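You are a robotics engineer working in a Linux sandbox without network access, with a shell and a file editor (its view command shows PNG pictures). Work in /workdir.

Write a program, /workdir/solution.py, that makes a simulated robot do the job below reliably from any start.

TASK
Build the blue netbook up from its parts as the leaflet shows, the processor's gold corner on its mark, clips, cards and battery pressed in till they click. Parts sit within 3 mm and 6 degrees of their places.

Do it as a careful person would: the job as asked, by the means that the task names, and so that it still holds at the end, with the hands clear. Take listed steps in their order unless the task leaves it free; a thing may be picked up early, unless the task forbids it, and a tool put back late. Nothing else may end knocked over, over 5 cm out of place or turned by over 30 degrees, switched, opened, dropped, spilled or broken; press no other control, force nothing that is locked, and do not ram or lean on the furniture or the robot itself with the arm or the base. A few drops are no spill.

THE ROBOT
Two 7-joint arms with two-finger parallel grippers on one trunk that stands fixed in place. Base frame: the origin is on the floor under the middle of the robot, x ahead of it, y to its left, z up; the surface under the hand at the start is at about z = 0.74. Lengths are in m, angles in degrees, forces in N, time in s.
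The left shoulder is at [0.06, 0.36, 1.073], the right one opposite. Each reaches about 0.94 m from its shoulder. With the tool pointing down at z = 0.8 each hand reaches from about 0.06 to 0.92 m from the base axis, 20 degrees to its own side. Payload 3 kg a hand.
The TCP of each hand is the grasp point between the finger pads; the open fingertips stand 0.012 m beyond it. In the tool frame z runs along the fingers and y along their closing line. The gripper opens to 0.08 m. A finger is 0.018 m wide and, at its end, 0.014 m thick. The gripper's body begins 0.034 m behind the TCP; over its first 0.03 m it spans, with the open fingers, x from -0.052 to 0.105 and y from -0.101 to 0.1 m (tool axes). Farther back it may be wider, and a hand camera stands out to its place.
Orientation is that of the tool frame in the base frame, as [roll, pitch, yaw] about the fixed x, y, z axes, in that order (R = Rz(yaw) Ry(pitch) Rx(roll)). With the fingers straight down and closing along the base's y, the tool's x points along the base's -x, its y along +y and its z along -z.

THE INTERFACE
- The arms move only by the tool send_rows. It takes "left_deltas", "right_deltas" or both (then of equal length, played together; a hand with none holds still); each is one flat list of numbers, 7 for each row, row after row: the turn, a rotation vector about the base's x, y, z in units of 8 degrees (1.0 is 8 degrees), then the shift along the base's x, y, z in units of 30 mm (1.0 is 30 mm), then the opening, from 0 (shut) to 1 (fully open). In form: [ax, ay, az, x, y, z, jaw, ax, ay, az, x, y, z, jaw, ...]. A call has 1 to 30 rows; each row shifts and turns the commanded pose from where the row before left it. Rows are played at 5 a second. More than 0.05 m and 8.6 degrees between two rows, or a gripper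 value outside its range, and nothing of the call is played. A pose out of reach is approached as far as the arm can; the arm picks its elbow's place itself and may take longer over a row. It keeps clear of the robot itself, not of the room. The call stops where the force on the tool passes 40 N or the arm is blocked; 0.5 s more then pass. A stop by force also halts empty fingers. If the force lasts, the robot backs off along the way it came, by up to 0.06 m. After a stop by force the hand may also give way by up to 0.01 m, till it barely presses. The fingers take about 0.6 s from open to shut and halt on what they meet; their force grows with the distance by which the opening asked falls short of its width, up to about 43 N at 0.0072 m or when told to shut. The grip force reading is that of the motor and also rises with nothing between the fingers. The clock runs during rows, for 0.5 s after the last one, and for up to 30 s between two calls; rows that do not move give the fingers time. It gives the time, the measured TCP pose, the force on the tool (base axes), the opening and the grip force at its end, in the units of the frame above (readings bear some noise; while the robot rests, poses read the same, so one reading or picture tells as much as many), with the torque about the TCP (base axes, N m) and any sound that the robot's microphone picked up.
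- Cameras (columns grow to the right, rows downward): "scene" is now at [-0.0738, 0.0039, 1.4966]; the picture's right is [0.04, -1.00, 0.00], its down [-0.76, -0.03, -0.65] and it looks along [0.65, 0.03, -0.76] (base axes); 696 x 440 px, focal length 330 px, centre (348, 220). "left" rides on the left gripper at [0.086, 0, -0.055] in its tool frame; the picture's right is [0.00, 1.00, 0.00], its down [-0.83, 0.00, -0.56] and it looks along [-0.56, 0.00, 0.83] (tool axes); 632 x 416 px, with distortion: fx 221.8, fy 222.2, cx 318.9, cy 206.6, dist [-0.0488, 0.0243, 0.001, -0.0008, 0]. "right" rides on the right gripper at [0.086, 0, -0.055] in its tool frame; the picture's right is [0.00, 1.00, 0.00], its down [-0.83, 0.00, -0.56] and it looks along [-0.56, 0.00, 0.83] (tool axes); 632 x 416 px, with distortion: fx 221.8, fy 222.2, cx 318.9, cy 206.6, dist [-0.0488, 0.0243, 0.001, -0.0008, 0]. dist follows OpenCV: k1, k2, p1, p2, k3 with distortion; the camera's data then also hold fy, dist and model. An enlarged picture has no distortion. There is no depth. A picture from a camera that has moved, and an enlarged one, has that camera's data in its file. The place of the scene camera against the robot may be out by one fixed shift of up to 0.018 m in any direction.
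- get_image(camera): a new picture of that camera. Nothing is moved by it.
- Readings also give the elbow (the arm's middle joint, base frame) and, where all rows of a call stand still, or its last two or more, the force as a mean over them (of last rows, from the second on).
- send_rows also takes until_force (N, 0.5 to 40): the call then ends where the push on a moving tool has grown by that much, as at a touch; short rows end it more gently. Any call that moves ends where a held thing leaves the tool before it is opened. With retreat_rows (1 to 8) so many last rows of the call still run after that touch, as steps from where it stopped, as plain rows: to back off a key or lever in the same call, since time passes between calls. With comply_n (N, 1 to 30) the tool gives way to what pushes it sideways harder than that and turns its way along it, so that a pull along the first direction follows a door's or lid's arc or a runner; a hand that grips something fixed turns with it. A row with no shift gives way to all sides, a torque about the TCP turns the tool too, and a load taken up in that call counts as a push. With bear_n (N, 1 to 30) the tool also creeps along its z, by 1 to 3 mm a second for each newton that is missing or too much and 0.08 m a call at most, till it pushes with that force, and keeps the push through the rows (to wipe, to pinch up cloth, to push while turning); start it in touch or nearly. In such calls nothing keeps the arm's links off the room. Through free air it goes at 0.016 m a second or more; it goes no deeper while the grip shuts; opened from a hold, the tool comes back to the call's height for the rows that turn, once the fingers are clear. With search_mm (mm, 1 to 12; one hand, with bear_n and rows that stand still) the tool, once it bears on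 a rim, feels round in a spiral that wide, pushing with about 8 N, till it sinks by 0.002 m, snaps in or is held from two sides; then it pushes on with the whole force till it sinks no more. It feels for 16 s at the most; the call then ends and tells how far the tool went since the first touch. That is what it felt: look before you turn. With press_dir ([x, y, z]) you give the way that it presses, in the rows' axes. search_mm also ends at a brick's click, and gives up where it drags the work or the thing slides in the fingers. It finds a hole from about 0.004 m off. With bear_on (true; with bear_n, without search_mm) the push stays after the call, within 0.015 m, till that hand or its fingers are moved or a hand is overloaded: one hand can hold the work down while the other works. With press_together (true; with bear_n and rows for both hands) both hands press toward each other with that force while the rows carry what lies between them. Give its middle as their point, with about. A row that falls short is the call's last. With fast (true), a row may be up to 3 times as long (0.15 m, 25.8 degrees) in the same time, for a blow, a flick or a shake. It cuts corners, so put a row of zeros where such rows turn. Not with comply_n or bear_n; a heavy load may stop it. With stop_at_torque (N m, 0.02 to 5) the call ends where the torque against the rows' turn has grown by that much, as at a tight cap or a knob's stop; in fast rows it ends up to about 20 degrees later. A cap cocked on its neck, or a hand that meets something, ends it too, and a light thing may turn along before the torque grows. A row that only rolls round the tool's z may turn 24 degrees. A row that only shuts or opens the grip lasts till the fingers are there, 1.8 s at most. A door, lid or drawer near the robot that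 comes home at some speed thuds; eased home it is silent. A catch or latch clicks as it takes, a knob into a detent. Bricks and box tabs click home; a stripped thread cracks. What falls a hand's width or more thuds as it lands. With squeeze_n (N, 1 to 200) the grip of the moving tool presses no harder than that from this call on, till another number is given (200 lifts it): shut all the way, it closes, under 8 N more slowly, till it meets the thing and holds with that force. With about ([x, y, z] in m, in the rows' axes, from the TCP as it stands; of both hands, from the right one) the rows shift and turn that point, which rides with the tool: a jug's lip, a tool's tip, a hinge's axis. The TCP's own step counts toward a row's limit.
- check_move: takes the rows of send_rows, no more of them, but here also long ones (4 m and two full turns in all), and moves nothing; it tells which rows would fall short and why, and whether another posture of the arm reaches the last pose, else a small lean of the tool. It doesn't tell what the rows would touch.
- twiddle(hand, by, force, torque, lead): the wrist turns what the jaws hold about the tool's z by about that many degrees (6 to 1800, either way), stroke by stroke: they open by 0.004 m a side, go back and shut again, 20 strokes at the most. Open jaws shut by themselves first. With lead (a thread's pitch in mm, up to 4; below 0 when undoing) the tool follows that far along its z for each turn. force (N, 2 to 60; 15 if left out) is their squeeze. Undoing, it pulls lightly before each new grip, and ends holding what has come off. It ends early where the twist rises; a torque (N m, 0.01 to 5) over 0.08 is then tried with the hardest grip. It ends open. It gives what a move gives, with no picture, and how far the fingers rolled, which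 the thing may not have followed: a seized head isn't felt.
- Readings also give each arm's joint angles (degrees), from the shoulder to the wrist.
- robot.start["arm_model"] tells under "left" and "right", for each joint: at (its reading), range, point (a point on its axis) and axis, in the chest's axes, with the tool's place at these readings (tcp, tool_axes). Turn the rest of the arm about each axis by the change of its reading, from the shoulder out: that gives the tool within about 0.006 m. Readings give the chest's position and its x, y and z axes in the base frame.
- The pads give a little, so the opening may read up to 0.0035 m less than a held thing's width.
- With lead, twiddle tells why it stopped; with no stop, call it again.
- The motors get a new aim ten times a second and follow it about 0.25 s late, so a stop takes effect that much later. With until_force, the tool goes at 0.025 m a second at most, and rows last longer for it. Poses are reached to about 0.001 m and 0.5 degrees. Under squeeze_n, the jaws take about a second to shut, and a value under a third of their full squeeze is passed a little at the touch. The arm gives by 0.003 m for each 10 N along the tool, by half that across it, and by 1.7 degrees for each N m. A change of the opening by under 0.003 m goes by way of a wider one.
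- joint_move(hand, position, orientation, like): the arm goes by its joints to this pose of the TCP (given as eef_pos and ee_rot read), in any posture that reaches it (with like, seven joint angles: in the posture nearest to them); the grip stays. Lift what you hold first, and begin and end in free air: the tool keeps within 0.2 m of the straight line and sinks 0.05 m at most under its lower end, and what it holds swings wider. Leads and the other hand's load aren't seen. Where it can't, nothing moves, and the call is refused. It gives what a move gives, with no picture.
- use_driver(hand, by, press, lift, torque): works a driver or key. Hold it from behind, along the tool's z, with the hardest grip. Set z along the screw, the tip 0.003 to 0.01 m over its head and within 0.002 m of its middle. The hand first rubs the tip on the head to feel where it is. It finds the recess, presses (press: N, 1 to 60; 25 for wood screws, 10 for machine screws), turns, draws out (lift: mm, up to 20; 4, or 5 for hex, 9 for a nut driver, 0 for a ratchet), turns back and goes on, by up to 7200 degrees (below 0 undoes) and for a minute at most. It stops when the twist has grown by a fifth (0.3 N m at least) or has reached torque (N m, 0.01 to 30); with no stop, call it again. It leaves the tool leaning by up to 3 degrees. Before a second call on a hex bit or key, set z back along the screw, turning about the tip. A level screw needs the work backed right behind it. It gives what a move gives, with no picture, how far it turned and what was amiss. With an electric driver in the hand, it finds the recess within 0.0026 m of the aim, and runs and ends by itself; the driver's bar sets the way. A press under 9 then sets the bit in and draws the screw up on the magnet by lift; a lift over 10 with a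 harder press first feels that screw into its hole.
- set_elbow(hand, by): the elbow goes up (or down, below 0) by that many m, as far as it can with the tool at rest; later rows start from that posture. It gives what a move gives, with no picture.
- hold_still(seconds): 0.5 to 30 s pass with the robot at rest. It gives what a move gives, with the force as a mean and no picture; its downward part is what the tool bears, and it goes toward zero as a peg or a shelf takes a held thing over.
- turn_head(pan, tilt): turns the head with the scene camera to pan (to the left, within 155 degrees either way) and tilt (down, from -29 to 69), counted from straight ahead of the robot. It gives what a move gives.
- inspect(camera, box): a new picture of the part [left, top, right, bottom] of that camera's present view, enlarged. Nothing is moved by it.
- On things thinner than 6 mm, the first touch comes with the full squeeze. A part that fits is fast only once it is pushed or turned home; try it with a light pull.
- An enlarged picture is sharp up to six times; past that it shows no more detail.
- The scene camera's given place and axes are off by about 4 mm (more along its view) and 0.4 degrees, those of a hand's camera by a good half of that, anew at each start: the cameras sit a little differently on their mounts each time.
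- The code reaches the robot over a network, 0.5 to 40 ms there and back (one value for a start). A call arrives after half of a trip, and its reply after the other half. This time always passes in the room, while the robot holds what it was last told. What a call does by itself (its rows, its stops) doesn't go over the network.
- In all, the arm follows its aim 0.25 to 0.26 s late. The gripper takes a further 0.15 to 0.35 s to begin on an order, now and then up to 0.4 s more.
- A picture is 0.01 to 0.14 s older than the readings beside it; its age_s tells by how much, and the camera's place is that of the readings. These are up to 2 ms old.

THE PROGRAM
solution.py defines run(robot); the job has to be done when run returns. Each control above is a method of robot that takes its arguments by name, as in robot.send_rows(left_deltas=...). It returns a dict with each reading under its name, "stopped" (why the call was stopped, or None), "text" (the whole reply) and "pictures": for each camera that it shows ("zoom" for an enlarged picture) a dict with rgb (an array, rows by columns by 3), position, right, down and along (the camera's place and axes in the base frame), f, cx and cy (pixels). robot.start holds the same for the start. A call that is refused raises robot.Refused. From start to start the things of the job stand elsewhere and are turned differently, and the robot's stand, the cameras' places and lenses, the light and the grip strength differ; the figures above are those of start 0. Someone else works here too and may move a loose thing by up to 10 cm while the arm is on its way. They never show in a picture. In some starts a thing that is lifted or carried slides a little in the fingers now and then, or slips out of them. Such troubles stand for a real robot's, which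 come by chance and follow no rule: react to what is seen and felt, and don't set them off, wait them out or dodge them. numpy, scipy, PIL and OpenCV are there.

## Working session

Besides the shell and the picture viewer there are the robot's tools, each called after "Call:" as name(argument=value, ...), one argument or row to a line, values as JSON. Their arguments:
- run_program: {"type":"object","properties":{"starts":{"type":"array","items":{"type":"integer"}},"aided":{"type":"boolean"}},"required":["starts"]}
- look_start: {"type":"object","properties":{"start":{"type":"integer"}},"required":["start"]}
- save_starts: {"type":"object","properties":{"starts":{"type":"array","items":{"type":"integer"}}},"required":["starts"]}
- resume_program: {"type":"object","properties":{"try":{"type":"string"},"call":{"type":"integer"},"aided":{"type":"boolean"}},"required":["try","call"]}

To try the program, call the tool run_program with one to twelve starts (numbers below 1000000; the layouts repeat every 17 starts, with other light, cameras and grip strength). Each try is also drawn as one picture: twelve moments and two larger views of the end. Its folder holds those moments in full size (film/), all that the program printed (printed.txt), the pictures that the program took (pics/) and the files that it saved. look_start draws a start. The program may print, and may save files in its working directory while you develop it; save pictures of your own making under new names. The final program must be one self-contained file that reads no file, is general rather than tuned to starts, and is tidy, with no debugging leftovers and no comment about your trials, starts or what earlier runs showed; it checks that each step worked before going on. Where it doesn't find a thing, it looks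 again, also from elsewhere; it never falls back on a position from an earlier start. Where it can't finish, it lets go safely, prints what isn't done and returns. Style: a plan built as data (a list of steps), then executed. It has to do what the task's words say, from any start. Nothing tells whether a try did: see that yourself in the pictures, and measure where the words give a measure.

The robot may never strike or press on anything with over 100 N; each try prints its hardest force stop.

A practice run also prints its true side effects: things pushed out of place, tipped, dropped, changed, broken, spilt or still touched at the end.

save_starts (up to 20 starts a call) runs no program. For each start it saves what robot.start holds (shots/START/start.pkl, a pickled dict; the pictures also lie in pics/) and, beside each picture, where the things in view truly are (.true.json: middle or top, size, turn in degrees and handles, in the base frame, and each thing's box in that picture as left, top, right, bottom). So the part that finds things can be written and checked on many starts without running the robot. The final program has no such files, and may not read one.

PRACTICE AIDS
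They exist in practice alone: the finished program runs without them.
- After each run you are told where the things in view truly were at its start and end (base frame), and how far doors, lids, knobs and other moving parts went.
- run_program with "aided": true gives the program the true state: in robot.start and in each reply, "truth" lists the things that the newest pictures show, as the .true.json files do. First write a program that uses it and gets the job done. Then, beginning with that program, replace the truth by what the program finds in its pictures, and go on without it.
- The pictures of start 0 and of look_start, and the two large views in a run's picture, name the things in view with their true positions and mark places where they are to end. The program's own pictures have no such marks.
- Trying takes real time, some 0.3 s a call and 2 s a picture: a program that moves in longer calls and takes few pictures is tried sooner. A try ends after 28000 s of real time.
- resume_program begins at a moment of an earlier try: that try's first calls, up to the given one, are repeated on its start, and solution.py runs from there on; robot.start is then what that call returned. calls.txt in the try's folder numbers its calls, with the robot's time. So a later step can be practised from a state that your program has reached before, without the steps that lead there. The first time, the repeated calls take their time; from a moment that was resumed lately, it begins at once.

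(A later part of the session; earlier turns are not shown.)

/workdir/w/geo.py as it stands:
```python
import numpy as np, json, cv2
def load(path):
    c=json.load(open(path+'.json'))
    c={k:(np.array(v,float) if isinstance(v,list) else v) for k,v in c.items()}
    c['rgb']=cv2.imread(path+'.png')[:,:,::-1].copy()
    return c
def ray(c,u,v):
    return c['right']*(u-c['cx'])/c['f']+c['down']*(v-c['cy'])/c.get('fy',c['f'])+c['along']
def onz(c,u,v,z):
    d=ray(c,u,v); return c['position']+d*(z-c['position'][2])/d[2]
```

View /workdir/w/a.png

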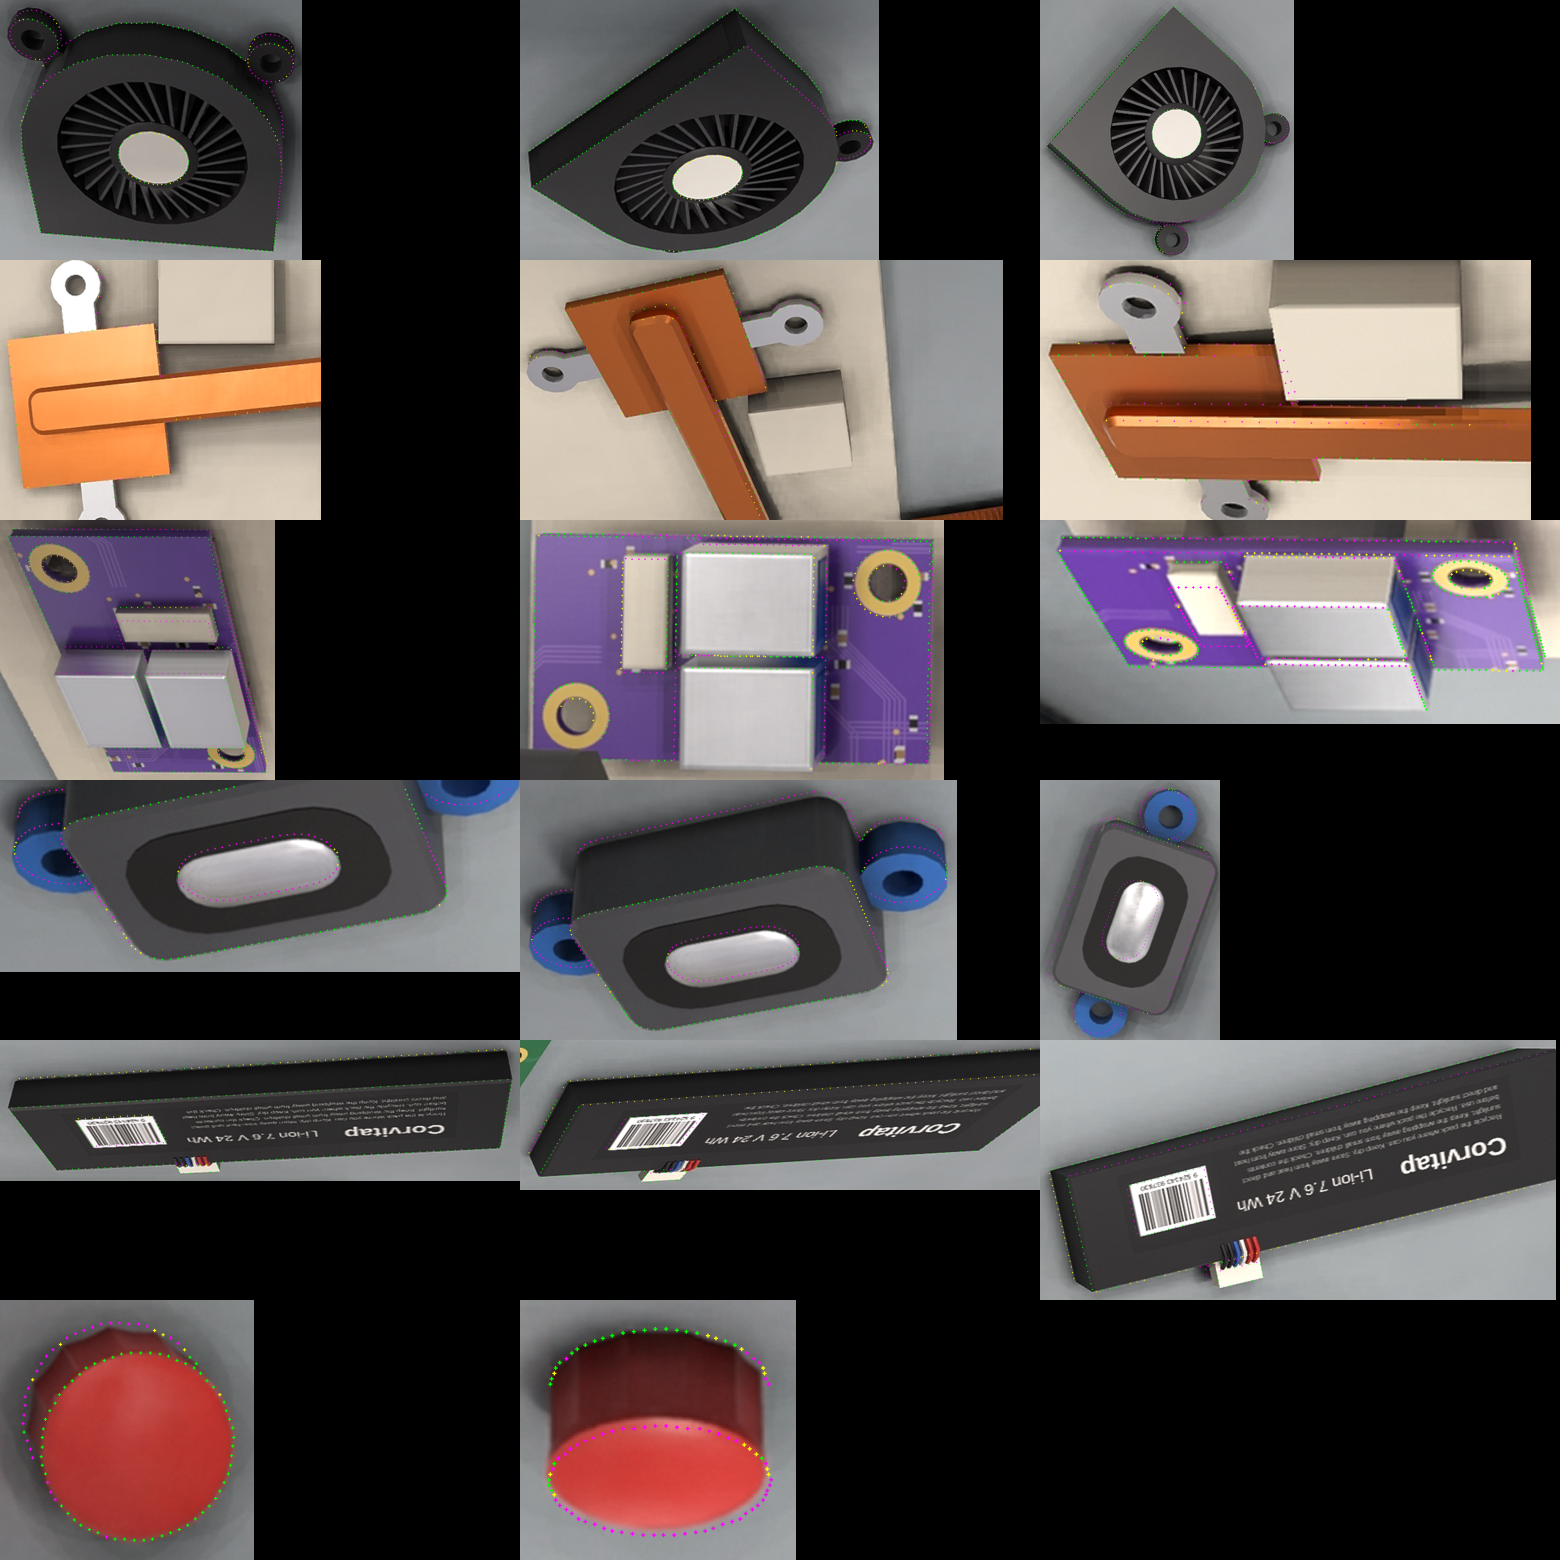

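```bash
cd /workdir && ls -la . src w && cat src/a_shapes.py
```

```text
.:
total 36
drwxr-xr-x  8 agent agent 4096 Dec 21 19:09 .
drwxr-xr-x 22 root  root  4096 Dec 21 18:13 ..
drwxr-xr-x  2 agent agent 4096 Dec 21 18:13 pics
drwxr-xr-x 25 agent agent 4096 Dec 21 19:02 runs
drwxr-xr-x 19 agent agent 4096 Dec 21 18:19 shots
-rw-r--r--  1 agent agent 3902 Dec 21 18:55 solution.py
drwxr-xr-x  2 agent agent 4096 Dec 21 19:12 src
drwxr-xr-x  3 agent agent 4096 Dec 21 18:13 start0
drwxr-xr-x  2 agent agent 4096 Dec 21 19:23 w

src:
total 32
drwxr-xr-x 2 agent agent  4096 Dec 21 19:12 .
drwxr-xr-x 8 agent agent  4096 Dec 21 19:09 ..
-rw-r--r-- 1 agent agent 10799 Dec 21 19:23 a_shapes.py
-rw-r--r-- 1 agent agent 10977 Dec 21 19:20 b_vision.py

w:
total 14376
drwxr-xr-x 2 agent agent    4096 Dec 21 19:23 .
drwxr-xr-x 8 agent agent    4096 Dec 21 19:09 ..
-rw-r--r-- 1 agent agent 1896080 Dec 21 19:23 a.png
-rw-r--r-- 1 agent agent 2418667 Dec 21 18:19 all0.png
-rw-r--r-- 1 agent agent 2122348 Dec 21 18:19 all1.png
-rw-r--r-- 1 agent agent 1975654 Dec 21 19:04 b.png
-rw-r--r-- 1 agent agent    3765 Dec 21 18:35 ba.py
-rw-r--r-- 1 agent agent 3675920 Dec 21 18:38 c.png
-rw-r--r-- 1 agent agent    8524 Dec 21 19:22 cal.pkl
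-rw-r--r-- 1 agent agent    2343 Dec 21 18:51 core0.py
-rw-r--r-- 1 agent agent 2521530 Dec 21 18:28 d.png
-rw-r--r-- 1 agent agent     844 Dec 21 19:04 data.py
-rw-r--r-- 1 agent agent    4735 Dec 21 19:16 dev.py
-rw-r--r-- 1 agent agent     423 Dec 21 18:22 geo.py
-rw-r--r-- 1 agent agent     293 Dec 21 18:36 he004.pkl
-rw-r--r-- 1 agent agent     929 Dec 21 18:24 mont.py
-rw-r--r-- 1 agent agent     939 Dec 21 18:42 mount.py
-rw-r--r-- 1 agent agent    2133 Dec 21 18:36 ortho.py
-rw-r--r-- 1 agent agent    1008 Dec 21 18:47 t1.py
-rw-r--r-- 1 agent agent     622 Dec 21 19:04 t2.py
-rw-r--r-- 1 agent agent    1032 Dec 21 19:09 t3.py
-rw-r--r-- 1 agent agent     723 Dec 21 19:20 t4.py
-rw-r--r-- 1 agent agent     468 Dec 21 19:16 t5.py
-rw-r--r-- 1 agent agent     350 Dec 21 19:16 t6.py
-rw-r--r-- 1 agent agent     601 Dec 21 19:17 t7.py
-rw-r--r-- 1 agent agent    1934 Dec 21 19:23 t8.py
-rw-r--r-- 1 agent agent    1919 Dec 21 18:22 xlib.py
"""Build the blue netbook up from its parts.

Lengths are in mm, angles in degrees, poses are 4 x 4 matrices in the base frame.
"""
from dataclasses import dataclass, field

import cv2
import numpy as np
from numpy.linalg import inv, norm
from scipy.ndimage import gaussian_filter1d
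from scipy.optimize import least_squares
from scipy.spatial import ConvexHull, cKDTree
from scipy.spatial.transform import Rotation

TABLE = 740.0


# ---------------------------------------------------------------- poses

def wrap(angle):
    return (angle + 180) % 360 - 180


def turn(vector):
    return Rotation.from_rotvec(vector, degrees=True).as_matrix()


def turn_of(matrix):
    return Rotation.from_matrix(matrix).as_rotvec(degrees=True)


def rigid(position, rotation):
    pose = np.eye(4)
    pose[:3, :3], pose[:3, 3] = rotation, position
    return pose


def at(x=0, y=0, z=0, yaw=0):
    return rigid((x, y, z), turn([0, 0, yaw]))


def twist(six):
    return rigid(six[:3], turn(six[3:6]))


def apply(pose, points):
    return np.asarray(points) @ pose[:3, :3].T + pose[:3, 3]


def yaw_of(pose):
    return np.degrees(np.arctan2(pose[1, 0] - pose[0, 1], pose[0, 0] + pose[1, 1]))


def tilt_of(pose):
    return np.degrees(np.arccos(min(1.0, abs(pose[2, 2]))))


# ---------------------------------------------------------------- shapes of the parts

GROUND = (165, 167, 168)
BLUE, FLOOR, BLACK, WHITE = (70, 90, 140), (138, 135, 136), (52, 51, 52), (238, 230, 220)
GREEN, GOLD, YELLOW, BROWN = (58, 105, 68), (195, 160, 85), (245, 195, 60), (75, 55, 40)
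GREY, DARK, SILVER, COPPER = (100, 100, 104), (62, 62, 64), (175, 175, 180), (175, 95, 42)
RED, PURPLE, NAVY, RUST = (190, 50, 45), (85, 50, 125), (60, 88, 155), (165, 62, 58)


def prism(outline, low, high, colour):
    """A convex upright solid, as (top corners, bottom corners, colour)."""
    ones = np.ones(len(outline))
    return np.c_[outline, high * ones], np.c_[outline, low * ones], colour


def box(x0, x1, y0, y1, low, high, colour):
    return prism([(x0, y0), (x1, y0), (x1, y1), (x0, y1)], low, high, colour)


def arc(x, y, rx, ry, first=0, last=337.5, count=16):
    angles = np.radians(np.linspace(first, last, count))
    return [(x + rx * np.cos(a), y + ry * np.sin(a)) for a in angles]


def disc(x, y, radius, low, high, colour):
    return prism(arc(x, y, radius * 1.012, radius * 1.012), low, high, colour)


def rounded(half_x, half_y, radius):
    x, y = half_x - radius, half_y - radius
    corners = ((x, y), (-x, y), (-x, -y), (x, -y))
    return [p for k, c in enumerate(corners) for p in arc(*c, radius, radius, 90 * k, 90 * k + 90, 4)]


def guides(x, y, half_x, half_y, leg, low, high, colour, wall=2.0):
    """The four L-shaped corner guides round a seat of that half size."""
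    solids = []
    for sx in (-1, 1):
        for sy in (-1, 1):
            cx, cy = x + sx * (half_x + wall), y + sy * (half_y + wall)
            solids += [box(cx, cx - sx * leg, cy, cy - sy * wall, low, high, colour),
                       box(cx, cx - sx * wall, cy, cy - sy * leg, low, high, colour)]
    return solids


def slot(x, y, half_x, half_y, low):
    """The rails, guides and connector that take a card."""
    rails = [box(x + s * (half_x - 7), x + s * (half_x - 1), y - half_y + 1, y + half_y - 1,
                 low, low + 4, BLACK) for s in (-1, 1)]
    plug = box(x - half_x + 5, x + half_x - 5, y + half_y + 0.5, y + half_y + 4, low, low + 5.4, WHITE)
    return rails + [plug] + guides(x, y, half_x + 0.3, half_y + 0.3, 7, low, low + 6.6, BLACK)


def chassis_solids():
    def rim(y):
        return np.interp(y, (-92.5, 33), (14.8, 26.7))

    def ring(half_x, half_y, radius):
        points = rounded(half_x, half_y, radius)
        return points[:8] + [(-half_x, 33)] + points[8:] + [(half_x, 33)]

    outer, inner = ring(135.1, 92.6, 8), ring(131, 88.3, 4)
    solids = [prism(inner, 0, 10.4, FLOOR), box(76, 126, 20, 84, 10, 16, BLUE), disc(-102, 34, 12.4, 10, 20.2, BLACK)]
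    for k in range(len(outer)):
        quad = np.array([outer[k - 1], outer[k], inner[k], inner[k - 1]])
        solids.append(prism(quad, 1, rim(quad[:, 1]), BLUE))
    return solids + slot(101, 66, 21, 11, 16) + slot(101, 35, 15, 11, 16)


def board_solids():
    solids = [box(-120, 120, -28, 28, 0, 1.6, GREEN), box(-17.6, 17.6, -17.6, 17.6, 1.6, 3.6, BROWN),
              box(-13.3, 13.3, -13.3, 13.3, 3.6, 3.62, GOLD), box(20, 34, -27.7, -22.1, 1.6, 3.9, WHITE),
              prism([(-14.3, -14.3), (-5.3, -14.3), (-14.3, -5.3)], 3.6, 3.65, YELLOW),
              prism([(-17.8, -18.2), (-23.2, -18.2), (-17.8, -23.5)], 1.6, 1.65, YELLOW)]
    for x, y in ((112, 20), (-112, 20), (-112, -20)):
        solids += [disc(x, y, 3.9, 1.6, 1.62, GOLD), disc(x, y, 2.1, 1.6, 1.64, GREY)]
    for x in (-91.4, -61.4, 52.7, 82.8):
        solids.append(box(x, x + 9, -23.8, -14.8, 1.6, 3.1, GREY))
    for x in (-76.4, -46.4, 37.7, 67.7):
        solids.append(box(x, x + 9, -23.8, -14.8, 1.6, 2.4, DARK))
    for s in (-1, 1):
        solids += slot(70 * s, 6, 34, 15, 0.02) + [disc(26 * s, 0, 3.2, 1.6, 7.2, GREY)]
    return solids + guides(0, 0, 15.3, 15.3, 9.9, 3.6, 5.4, BROWN)


def processor_solids():
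    return [box(-15, 15, -15, 15, 0, 1.3, GREEN), prism(rounded(11.6, 11.6, 2), 1.3, 3.2, SILVER),
            prism([(-15, -15), (-5, -15), (-15, -5)], 1.3, 3.4, YELLOW)]


def fan_solids():
    body = prism([(26, 25), (-26, 25)] + arc(0, 0, 26, 25, 180, 360, 13), 0, 10, DARK)
    ears = [disc(22 * s, -20.8, 4.3, 0, 3, DARK) for s in (-1, 1)]
    return [body, *ears, disc(0, 0, 18.8, 10, 10.02, BLACK), disc(0, 0, 7, 10, 10.04, WHITE)]


def sink_solids():
    solids = [box(-16, 16, -16, 16, 0, 2, COPPER), box(-4.5, 4.5, -12, 90, 2, 5, COPPER),
              box(-66, 66, 84.7, 96.5, -8.7, 5, COPPER)]
    for s in (-1, 1):
        solids += [box(16 * s, 26 * s, -3.5, 3.5, 0, 1.6, SILVER), disc(26 * s, 0, 5.3, 0, 1.6, SILVER)]
    return solids


def card_solids(half_x, half_y, colour, chip_x, chip_y, label_x, label_y):
    return [box(-half_x, half_x, -half_y, half_y, 1.2, 2.4, colour), box(-chip_x, chip_x, *chip_y, 0, 3.6, BLACK),
            box(-label_x, label_x, *label_y, 3.6, 3.62, WHITE),
            box(1.5 - half_x, half_x - 1.5, half_y - 4.3, half_y - 0.2, 2.4, 2.42, GOLD)]


def usb_solids():
    solids = [box(-23, 23, -13, 13, 0, 1.6, PURPLE), box(6.5, 11.7, -11, 2, 1.6, 4.5, WHITE)]
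    for s in (-1, 1):
        solids += [box(-11, 4.5, 0.7 * s, 12.3 * s, 1.6, 7.2, SILVER),
                   disc(18 * s, 8 * s, 3.9, 1.6, 1.62, GOLD), disc(18 * s, 8 * s, 2.1, 1.6, 1.64, GREY)]
    return solids


def speaker_solids():
    ears = [disc(19 * s, 0, 4.5, 0, 4, NAVY) for s in (-1, 1)]
    return [prism(rounded(15, 11, 3), 0, 10, DARK), *ears, prism(rounded(11.5, 7.5, 7), 10, 10.02, BLACK),
            prism(rounded(7.2, 3.8, 3.6), 10, 10.04, SILVER)]


def battery_solids():
    return [box(-75, 75, -21, 21, 0, 10.4, BLACK), box(20, 34, 25, 31, 4, 9, WHITE),
            box(32.5, 57, -12.5, 5.5, 10.4, 10.42, WHITE)]


class Shape:
    """A set of coloured convex solids, with points strung along their edges."""

    def __init__(self, solids):
        corners = [np.vstack(solid[:2]) for solid in solids]
        hulls = [np.unique(ConvexHull(c).equations.round(5), axis=0) for c in corners]
        most = max(map(len, hulls))
        self.planes = np.array([np.resize(h, (most, 4)) for h in hulls])
        self.bounds = np.array([(c.min(0), c.max(0)) for c in corners])
        self.colours = np.array([solid[2] for solid in solids], float)
        self.low, self.high = self.bounds[:, 0].min(0), self.bounds[:, 1].max(0)
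        self.middle = (self.low + self.high) / 2
        self.radius = max(norm(c[:, :2] - self.middle[:2], axis=1).max() for c in corners)
        spacing = np.clip(self.radius / 35, 0.6, 2.5)
        points, tangents = [], []
        for top, bottom, _ in solids:
            for loop in (top, bottom) if top[0, 2] - bottom[0, 2] > 0.5 else (top,):
                for a, b in zip(loop, np.roll(loop, 1, axis=0)):
                    count = max(1, round(norm(b - a) / spacing))
                    points += [a + (b - a) * (k + 0.5) / count for k in range(count)]
                    tangents += [(b - a) / norm(b - a)] * count
        self.points, self.tangents = np.array(points), np.array(tangents)

    def cast(self, origin, rays):
        """Where each ray first meets the shape, in lengths of the ray, and the colour there."""
        centres, radii = self.bounds.mean(1) - origin, norm(self.bounds[:, 1] - self.bounds[:, 0], axis=1) / 2
        along = rays / norm(rays, axis=1, keepdims=True) @ centres.T
        ray, solid = np.nonzero((centres ** 2).sum(1) - along ** 2 < radii ** 2)
        slope = np.einsum('pkj,pj->pk', self.planes[solid, :, :3], rays[ray]) + 1e-12
        cross = -(self.planes[..., :3] @ origin + self.planes[..., 3])[solid] / slope
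        entries = np.where(slope < 0, cross, 0)
        enter, leave = entries.max(1, initial=0), np.where(slope > 0, cross, np.inf).min(1, initial=np.inf)
        hits = np.flatnonzero(enter < leave)
        hits = hits[np.argsort(-enter[hits])]
        facing_up = self.planes[solid[hits], entries[hits].argmax(1), 2] > 0.5
        depth, colour = np.full(len(rays), np.inf), np.tile(np.float64(GROUND), (len(rays), 1))
        depth[ray[hits]] = enter[hits]
        colour[ray[hits]] = self.colours[solid[hits]] * np.where(facing_up, 1, 0.42)[:, None]
        return depth, colour


def cast(bodies, origin, rays):
    depth, colour = np.full(len(rays), np.inf), np.tile(np.float64(GROUND), (len(rays), 1))
    for shape, pose in bodies:
        d, c = shape.cast(apply(inv(pose), origin), rays @ pose[:3, :3])
        colour[d < depth] = c[d < depth]
        depth = np.minimum(d, depth)
    return depth, colour


SHAPES = {
    'chassis': Shape(chassis_solids()),
    'main board': Shape(board_solids()),
    'processor': Shape(processor_solids()),
    'fan': Shape(fan_solids()),
    'heat sink': Shape(sink_solids()),
    'clip': Shape([disc(0, 0, 6, 0, 6, RED)]),
    'memory module': Shape(card_solids(34, 15, NAVY, 32.5, (-14.2, 8.7), 20.5, (-9.8, 1.2))),
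    'wireless card': Shape(card_solids(15, 11, RUST, 13.5, (-10, 5), 9, (-7.3, 0.7))),
    'storage card': Shape(card_solids(21, 11, BLACK, 19.5, (-10, 5), 12.5, (-7.5, 0.5))),
    'clock cell': Shape([disc(0, 0, 10, 0, 3.6, YELLOW)]),
    'USB board': Shape(usb_solids()),
    'speaker': Shape(speaker_solids()),
    'battery': Shape(battery_solids()),
}


UNKNOWN = (np.nan,) * 3
FINGER = Shape([box(-9.5, 9.5, 0, 15, -0.3, 19, UNKNOWN),
                (box(-11, 11, 8, 28, 0, 37, UNKNOWN)[0], box(-9.5, 9.5, 0, 15, 17, 0, UNKNOWN)[1], UNKNOWN),
                box(-11, 11, 8, 28, 36, 50, UNKNOWN)])
```

```bash
cd /workdir && cat src/b_vision.py && cat w/dev.py w/data.py w/core0.py
```

```text
# ---------------------------------------------------------------- seeing

class View:
    """An undistorted picture with its camera, and the robot's own bodies that may show in it."""

    def __init__(self, picture, mount=np.eye(4), gain=1.0):
        u, _, v = np.linalg.svd(np.stack([picture[axis] for axis in ('right', 'down', 'along')], 1))
        self.given = rigid(np.array(picture['position']) * 1000, u @ v)
        self.pose = self.given @ mount
        self.focal, self.centre = picture['f'], np.array([picture['cx'], picture['cy']]) - 0.5
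        self.rgb = (picture['rgb'] * gain).astype(np.float32)
        self.robot = []

    def project(self, points, pose=None):
        local = apply(inv(self.pose if pose is None else pose), points)
        return self.centre + self.focal * local[..., :2] / np.maximum(local[..., 2:], 1)

    def rays(self, pixels):
        return np.c_[(pixels - self.centre) / self.focal, np.ones(len(pixels))] @ self.pose[:3, :3].T

    def holds(self, pixels, margin=0):
        return ((pixels >= margin) & (pixels <= np.array(self.rgb.shape[1::-1]) - 1 - margin)).all(-1)

    def pixel_size(self, point):
        return apply(inv(self.pose), point)[2] / self.focal

    def sample(self, pixels, blur=0.0):
        image = cv2.GaussianBlur(self.rgb, (0, 0), blur) if blur > 0.3 else self.rgb
        return cv2.remap(image, pixels.astype(np.float32), None, cv2.INTER_LINEAR, borderMode=cv2.BORDER_REPLICATE)


class Edges:
    """The edges of a posed shape that a view should show, and the colour step expected at each."""

    def __init__(self, shape, pose, view, others):
        bodies, eye = [(shape, pose), *others, *view.robot], view.pose[:3, 3]
        world = apply(pose, shape.points)
        keep = np.flatnonzero(view.holds(view.project(world), 4))
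        rays = world[keep] - eye
        keep = keep[(1 - cast(bodies, eye, rays)[0]) * norm(rays, axis=1) < 0.4]
        pixels = view.project(world[keep])
        along = view.project(apply(pose, shape.points[keep] + 0.1 * shape.tangents[keep])) - pixels
        normals = along[:, ::-1] * [1, -1] / (norm(along, axis=1, keepdims=True) + 1e-9)
        before, after = (cast(bodies, eye, view.rays(pixels + s * 1.2 * normals))[1] for s in (-1, 1))
        contrast = norm(after - before, axis=1)
        clear = contrast > 45
        self.view, self.points, self.normals = view, shape.points[keep][clear], normals[clear]
        self.before, self.after, self.contrast = before[clear], after[clear], contrast[clear]
        self.steps = (self.after - self.before) / self.contrast[:, None]
        self.found = self.weights = None

    def across(self, pose, camera=None):
        """Each edge point's place in the picture, measured across its edge."""
        return (self.view.project(apply(pose, self.points), camera) * self.normals).sum(1)

    def profiles(self, pose, reach):
        """The strength of the expected colour step, and its merit, every half pixel across each edge."""
        offsets = np.arange(-2 * reach - 8, 2 * reach + 9) / 2
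        pixels = self.view.project(apply(pose, self.points))
        strips = self.view.sample(pixels[:, None] + offsets[:, None] * self.normals[:, None], 0.6)
        rise = gaussian_filter1d(np.einsum('nkc,nc->nk', strips, self.steps), 1.5, axis=1, order=1)
        strength = (9 * rise / self.contrast[:, None])[:, 8:-8]
        unlike = ((strips[:, 4:-12] - self.before[:, None]) ** 2 + (strips[:, 12:-4] - self.after[:, None]) ** 2)
        return strength, np.clip(strength, 0, 0.6) * (0.15 + 0.85 / (1 + unlike.sum(-1) / 70 ** 2))

    def measure(self, pose, reach):
        """Find each edge in the picture, up to reach pixels from where the pose puts it."""
        strength, merit = self.profiles(pose, reach)
        offsets = np.arange(1 - 2 * reach, 2 * reach) / 2
        left, middle, right = strength[:, :-2], strength[:, 1:-1], strength[:, 2:]
        merit = merit[:, 1:-1] * (middle > left) * (middle >= right) * np.exp(-(offsets / reach) ** 2)
        best = np.arange(len(merit)), merit.argmax(1)
        shift = (right - left)[best] / np.maximum(4 * (2 * middle - left - right)[best], 1e-6)
        self.found = self.across(pose) + offsets[best[1]] + np.clip(shift, -0.5, 0.5)
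        self.weights = np.clip((middle[best] - 0.1) / 0.3, 0, 1) * (merit[best] > 0)

    def misses(self, pose, camera=None):
        return self.across(pose, camera) - self.found


def search(edges, posed):
    """The change of pose, in units of its spread, under which most edges fall on their colour steps."""
    rates = np.vstack([np.array([e.across(posed(d)) - e.across(posed(-d)) for d in np.eye(6) / 2]).T for e in edges])
    reach = int(np.clip(3 * norm(rates, axis=1).max(), 3, 80))
    merit = np.vstack([e.profiles(posed(np.zeros(6)), reach)[1] for e in edges])
    some = slice(None, None, len(rates) // 300 + 1)
    random, best = np.random.default_rng(0), np.zeros((1, 6))
    for width in (1.2, 0.6, 0.3, 0.15, 0.07):
        table = gaussian_filter1d(merit[some], max(1, reach * width / 16), axis=1)
        trials = np.repeat(best, 3000 // len(best), 0) + width * random.standard_normal((3000, 6))
        columns = np.clip(np.rint(2 * (rates[some] @ trials.T + reach)), 0, 4 * reach).astype(int)
        score = np.take_along_axis(table, columns, 1).mean(0) * (1 - 0.004 * (trials ** 2).sum(1))
        best = trials[np.argsort(-score)[:30]]
    return best[0]


def fit(shape, pose, views, spread, others=()):
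    """Fit a shape's edges to pictures. spread: how uncertain each of the pose's six parts is.

    Returns the pose and the share of the visible edges that the pictures bear out.
    """
    pivot = pose @ at(*shape.middle)
    pixel = min(view.pixel_size(pivot[:3, 3]) for view in views)

    def posed(change):
        return pivot @ twist(change * spread) @ at(*-shape.middle)

    def residuals(change):
        misses = np.concatenate([e.misses(posed(change)) for e in edges])
        robust = np.sign(misses) * np.sqrt(weights * np.log1p((misses / 0.7) ** 2))
        return np.r_[robust * np.sqrt(15 / (weights.sum() + 15)) / (0.4 + 0.1 / pixel), change]

    change = np.zeros(6)
    for reach in (None, 4, 3, 2):
        if reach in (None, 4):
            edges = [Edges(shape, posed(change), view, others) for view in views]
            edges = [e for e in edges if len(e.points) > 8]
        if not edges:
            return pose, 0.0
        if reach is None:
            change = search(edges, posed)
            continue
        for e in edges:
            e.measure(posed(change), reach)
        weights = np.concatenate([e.weights for e in edges])
        change = least_squares(residuals, change, method='lm', max_nfev=60).x
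    agreeing = weights * (np.abs(np.concatenate([e.misses(posed(change)) for e in edges])) < 1 + 0.25 / pixel)
    return posed(change), agreeing.sum() / max(len(agreeing), 30)


def tones(rgb):
    """Lightness and two colour differences."""
    mix = np.float32([[0.33, 0.34, 0.33], [0.9, -0.9, 0], [0.45, 0.45, -0.9]])
    return rgb.astype(np.float32) @ mix.T


def candidates(shape, views, rest, centre, half, scale, yaws, count):
    """The poses, lying flat at height rest, where the shape's top looks most like the pictures."""
    level = rest + shape.high[2] * 0.7
    size = int(shape.radius / scale) + 4
    xs, ys = (np.arange(-h - size * scale, h + size * scale, scale) + c for c, h in zip(centre, half))
    plane = np.stack([*np.meshgrid(xs, ys), np.full((len(ys), len(xs)), level)], -1)
    top, best_margin = np.tile(np.float32(GROUND), plane.shape[:2] + (1,)), np.zeros(plane.shape[:2])
    for view in views:
        pixels = view.project(plane)
        margin = np.minimum(pixels, np.array(view.rgb.shape[1::-1]) - 1 - pixels).min(-1)
        better = margin > best_margin
        if better.any():
            top[better] = view.sample(pixels, 0.4 * scale / view.pixel_size(plane[better].mean(0)))[better]
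            best_margin[better] = margin[better]
    top = tones(top - GROUND)
    energy = (top ** 2).sum(-1)

    fine = (np.arange(3 * (2 * size + 1)) - 3 * size - 1) * scale / 3
    grid = np.stack(np.meshgrid(fine, fine, [0]), -1).reshape(-1, 3) + shape.middle
    depth, colour = shape.cast(np.array([0, 0, 1e4]), grid - [0, 0, 1e4])
    drawn = np.float32(np.c_[tones(colour - GROUND), np.isfinite(depth)]).reshape(len(fine), len(fine), 4)
    best, best_yaw = -1.0, 0.0
    for yaw in yaws:
        spin = cv2.getRotationMatrix2D((3 * size + 1,) * 2, -yaw, 1)
        small = cv2.resize(cv2.warpAffine(drawn, spin, drawn.shape[:2]), (2 * size + 1,) * 2,
                           interpolation=cv2.INTER_AREA)
        mask = np.maximum(small[..., 3], 0.6 * cv2.dilate(small[..., 3], np.ones((5, 5))))
        pattern = cv2.GaussianBlur(small[..., :3], (0, 0), 0.5)
        pattern[..., 0] -= 0.7 * (pattern[..., 0] * mask).sum() / mask.sum()
        light = cv2.matchTemplate(top[..., 0], mask, cv2.TM_CCORR) / mask.sum() * 0.7
        shared = cv2.matchTemplate(top, pattern * mask[..., None], cv2.TM_CCORR)
        shared -= light * (pattern[..., 0] * mask).sum()
        seen = cv2.matchTemplate(energy, mask, cv2.TM_CCORR) - light ** 2 * mask.sum() * (2 / 0.7 - 1)
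        score = 2 * shared / (seen + (pattern ** 2 * mask[..., None]).sum())
        best, best_yaw = np.maximum(score, best), np.where(score > best, yaw, best_yaw)
    found = []
    for _ in range(count):
        row, column = np.unravel_index(best.argmax(), best.shape)
        pose = at(xs[column + size], ys[row + size], rest, best_yaw[row, column]) @ at(*-shape.middle[:2])
        found.append((pose, best[row, column]))
        cv2.circle(best, (int(column), int(row)), int(min(shape.high[:2] - shape.low[:2]) * 0.8 / scale), -1, -1)
    return found


def calibrate(views, chassis):
    """How a hand camera truly sits on its mount, from several pictures of the chassis.

    Returns the mount's correction, the chassis' pose and the typical miss in pixels.
    """
    shape, p = SHAPES['chassis'], np.zeros(9)

    def misses(p):
        pose = chassis @ at(p[6], p[7], 0, p[8])
        return np.concatenate([e.weights * e.misses(pose, e.view.given @ twist(p)) for e in edges])

    for spread in ((5, 5, 3, 0.2, 0.2, 1), (1.5, 1.5, 1, 0.1, 0.1, 0.4)):
        edges = []
        for view in views:
            pose, share = fit(shape, chassis @ at(p[6], p[7], 0, p[8]), [view], spread)
            if share > 0.5:
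                edges.append(Edges(shape, pose, view, ()))
                edges[-1].measure(pose, 2)
                edges[-1].weights *= np.abs(edges[-1].misses(pose)) < 1
        if len(edges) < 3:
            return np.eye(4), chassis, np.inf
        p = least_squares(lambda p: np.r_[misses(p) * 0.1, p[:3] / 3, p[3:6] / 0.2], p, method='lm').x
        for view in views:
            view.pose = view.given @ twist(p)
    return twist(p), chassis @ at(p[6], p[7], 0, p[8]), np.sqrt(np.mean(misses(p) ** 2))
import sys,glob,time
import numpy as np
np.set_printoptions(suppress=True,precision=2,linewidth=200)
for f in sorted(glob.glob('/workdir/src/[a-z]_*.py')): exec(compile(open(f).read(),f,'exec'))
from data import survey,truth,grid,load
NAMES={'chassis':'chassis','main board':'main board','processor':'processor','fan':'fan','heat sink':'heat sink','clip':'clip','memory module':'memory','wireless card':'wireless','storage card':'storage','clock cell':'cell','USB board':'usb','speaker':'speaker','battery':'battery'}
RESTS={'chassis':0,'main board':11,'processor':11,'fan':0,'heat sink':8,'clip':0,'memory module':11,'wireless card':11,'storage card':11,'clock cell':11,'USB board':11,'speaker':0,'battery':0}
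def overlay(view,items,others=(),zoom=1,crop=None):
    im=np.clip(view.rgb,0,255).astype(np.uint8)
    im=cv2.resize(im,None,fx=zoom,fy=zoom,interpolation=cv2.INTER_CUBIC); allp=[]
    for shape,pose in items:
        e=Edges(shape,pose,view,others)
        if not len(e.points): continue
        e.measure(pose,2); m=e.misses(pose); px=view.project(apply(pose,e.points)); allp.append(px)
        for p,w,mm in zip(px,e.weights,m):
            q=((p+.5)*zoom-.5).round().astype(int)
            cv2.circle(im,tuple(map(int,q)),1 if zoom>1.5 else 0,(0,255,0) if w>.5 and abs(mm)<1 else (255,255,0) if w>.5 else (255,0,255),-1)
    if crop and allp:
        p=np.vstack(allp)*zoom; a=np.maximum(p.min(0)-crop,0).astype(int); b=(p.max(0)+crop).astype(int); im=im[a[1]:b[1],a[0]:b[0]]
    return im
def six(T): return np.r_[T[:3,3],turn_of(T[:3,:3])]
NOM=rigid([85.6,0,-54.4],turn([0,-34.25,0])@np.array([[0,-1,0],[1,0,0],[0,0,1.]]))
TIPS=rigid([0,0,12.3],np.diag([-1.,1,-1]))
def gain_of(p):
    v=View(p); g=np.stack(np.meshgrid(np.arange(330,800,10),np.arange(-400,400,10),[740]),-1).reshape(1,-1,3); px=v.project(g)
    return np.array(GROUND)/np.median(v.sample(px)[v.holds(px)],0)
def hv(p,gain=1,mount=np.eye(4),w=0,eef=False):
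    v=View(p,mount,gain)
    if eef: v.given=p['tool']@NOM; v.pose=v.given@mount
    H=v.given@inv(NOM)@TIPS
    v.robot=[(FINGER,H@at(0,0,0,a)@at(0,w/2)) for a in (0,180)]
    return v
def refine(name,obs,solids,minn=25,thr=0.25,reach=4):
    """obs: (view,pose,others). per edge segment: outward and z displacement"""
    shape=SHAPES[name]; seg=[]; spacing=np.clip(shape.radius/35,0.6,2.5); info={}
    for si,(top,bottom,col) in enumerate(solids):
        for li,loop in enumerate((top,bottom) if top[0,2]-bottom[0,2]>0.5 else (top,)):
            for k,(a,b) in enumerate(zip(loop,np.roll(loop,1,axis=0))):
                n=max(1,round(norm(b-a)/spacing)); o=np.cross(b-a,[0,0,1]); o/=norm(o); o*=np.sign(o@((a+b)/2-loop.mean(0)))
                key=(si,li,int(round(np.degrees(np.arctan2(o[1],o[0]))/90))%4); seg+=[(key,o)]*n; info.setdefault(key,[]).append((a+b)/2)
    tree=cKDTree(np.c_[shape.points,shape.tangents]); rows={}; cols={}
    for view,pose,others in obs:
        e=Edges(shape,pose,view,others)
        if len(e.points)<5: continue
        e.measure(pose,reach); m=-e.misses(pose); P=e.points.copy(); base=e.across(pose)
        idx=cKDTree(shape.points).query(P)[1]; O=np.array([seg[i][1] for i in idx])
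        e.points=P+O*.1; jo=(e.across(pose)-base)*10; e.points=P+[0,0,.1]; jz=(e.across(pose)-base)*10; e.points=P
        sc=1/view.pixel_size(apply(pose,shape.middle))
        for i,w,a,b,c in zip(idx,e.weights,jo,jz,m): rows.setdefault(seg[i][0],[]).append((w,a/sc,b/sc,c/sc))
    for key in sorted(rows):
        r=np.array(rows[key]); ok=r[:,0]>.5
        if len(r)<minn: continue
        c=np.mean(info[key],0); tag='%2d %s %s at %s n=%d ok=%.2f'%(key[0],'tb'[key[1]],['+X','+Y','-X','-Y'][key[2]],np.round(c,1),len(r),ok.mean())
        if ok.sum()<10: print(tag); continue
        A,b=r[ok,1:3],r[ok,3]
        s=least_squares(lambda p:np.r_[A@p-b,p[1]*.04*np.sqrt(len(b))],[0,0],loss='soft_l1',f_scale=.15)
        if np.abs(s.x).max()>thr or ok.mean()<.6: print(tag,'out %.2f up %.2f rms %.2f'%(*s.x,np.median(np.abs(s.fun))))
def colours(name,obs):
    shape=SHAPES[name]; acc={}
    for view,pose,others in obs:
        g=np.stack(np.meshgrid(np.arange(0,632,3.),np.arange(0,415,3.)),-1).reshape(-1,2); B=[(shape,pose),*others,*view.robot]
        cs=[cast(B,view.pose[:3,3],view.rays(g+d))[1] for d in ((0,0),(2,0),(-2,0),(0,2),(0,-2))]
        same=np.all([np.abs(c-cs[0]).sum(1)<1 for c in cs],0); px=view.rgb[g[:,1].astype(int),g[:,0].astype(int)]
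        for c in np.unique(cs[0][same],axis=0):
            k=same&(cs[0]==c).all(1)
            if k.sum()>5: acc.setdefault(tuple(c.round().astype(int).tolist()),[]).append(np.median(px[k],0))
    for c,v in acc.items(): print('   colour',c,len(v),np.median(v,0).round(),'+-',np.std(v,0).round())
import glob,pickle,json,cv2,numpy as np
from geo import load
def survey(i):
    d=[x for x in glob.glob(f'/workdir/runs/00[89]_start{i}')][0]
    L=[l for l in pickle.load(open(d+'/log.pkl','rb')) if 'pic' in l]
    F=sorted(glob.glob(d+'/pics/*_zoom.png')); out={}
    for l,f in zip(L,F): out[l['side'][0]+l['tag']]=dict(load(f[:-4]),tool=l['pose'])
    for k,f in enumerate(F[len(L):]): out[f'scene{k}']=load(f[:-4])
    return out
def truth(i): return json.load(open(f'/workdir/shots/{i}/pics/000_scene.true.json'))['things']
def grid(name,ims,cols):
    H=max(i.shape[0] for i in ims);W=max(i.shape[1] for i in ims)
    rows=-(-len(ims)//cols); g=np.zeros((rows*H,cols*W,3),np.uint8)
    for k,im in enumerate(ims): g[k//cols*H:k//cols*H+im.shape[0],k%cols*W:k%cols*W+im.shape[1]]=im
    cv2.imwrite('/workdir/w/'+name+'.png',g[:,:,::-1])
import numpy as np, time, pickle
from scipy.spatial.transform import Rotation
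TABLE=740.0
DOWN=np.diag([-1.,1.,-1.])
MOUNT=np.array([86.,0,-55.])
def wrap(a): return (a+180)%360-180
def turn(v): return Rotation.from_rotvec(v,degrees=True).as_matrix()
def rotvec(m): return Rotation.from_matrix(m).as_rotvec(degrees=True)
def rigid(pos=(0,0,0),rot=np.eye(3)):
    T=np.eye(4); T[:3,:3]=rot; T[:3,3]=pos; return T
def tool(pos,yaw=0,pitch=0): return rigid(pos,turn([0,0,yaw])@turn([0,-pitch,0])@DOWN)
def eye(pos,yaw=0,pitch=0):
    T=tool(pos,yaw,pitch); T[:3,3]-=T[:3,:3]@MOUNT; return T
class Arm:
    def __init__(s,robot,side,log):
        s.robot=robot; s.side=side; s.sign=1 if side=='left' else -1; s.shoulder=np.array([60,360*s.sign,1073.]); s.jaw=1.0; s.log=log; s.read(robot.start)
    def read(s,r):
        s.r=r
        s.pose=rigid(np.array(r[s.side+'_eef_pos'])*1000,Rotation.from_euler('xyz',r[s.side+'_ee_rot'],degrees=True).as_matrix())
    def split(s,T):
        d=T[:3,3]-s.shoulder; mid=np.degrees(np.arctan2(d[1],d[0]))-45*s.sign
        yaw=mid+wrap(np.degrees(np.arctan2(-T[0,1],T[1,1]))-mid)
        return yaw,rotvec(turn([0,0,-yaw])@T[:3,:3]@DOWN)
    def move(s,T,jaw=None,step=45,**k):
        t0=time.time()
        if jaw is not None: s.jaw=jaw
        (y0,l0),(y1,l1)=s.split(s.pose),s.split(T); d=T[:3,3]-s.pose[:3,3]
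        n=int(np.ceil(max(0.5,np.linalg.norm(d)/step,np.hypot(y1-y0,np.linalg.norm(l1-l0))/8)))
        Rs=[turn([0,0,y0+(y1-y0)*t])@turn(l0+(l1-l0)*t) for t in np.linspace(0,1,n+1)]
        rows=[[*(rotvec(b@a.T)/8),*(d/n/30),s.jaw] for a,b in zip(Rs,Rs[1:])]
        for i in range(0,n,30):
            r=s.robot.send_rows(**{s.side+'_deltas':[float(v) for row in rows[i:i+30] for v in row]},**k); s.read(r)
        e=s.pose[:3,3]-T[:3,3]
        s.log.append(dict(side=s.side,target=T,pose=s.pose,joints=r[s.side+'_joint angles'],n=n,t=r['time_s'],real=time.time()-t0,stopped=r['stopped'],text=r['text']))
        if np.linalg.norm(e)>5 or r['stopped']: print(s.side,'short',np.round(e),r['stopped'])
        return r
    def snap(s,box,tag):
        t0=time.time(); r=s.robot.inspect(camera=s.side,box=box)
        s.log.append(dict(side=s.side,tag=tag,pic={k:v for k,v in r['pictures']['zoom'].items() if k!='rgb'},pose=s.pose,real=time.time()-t0,truth=r.get('truth')))
        return r
```

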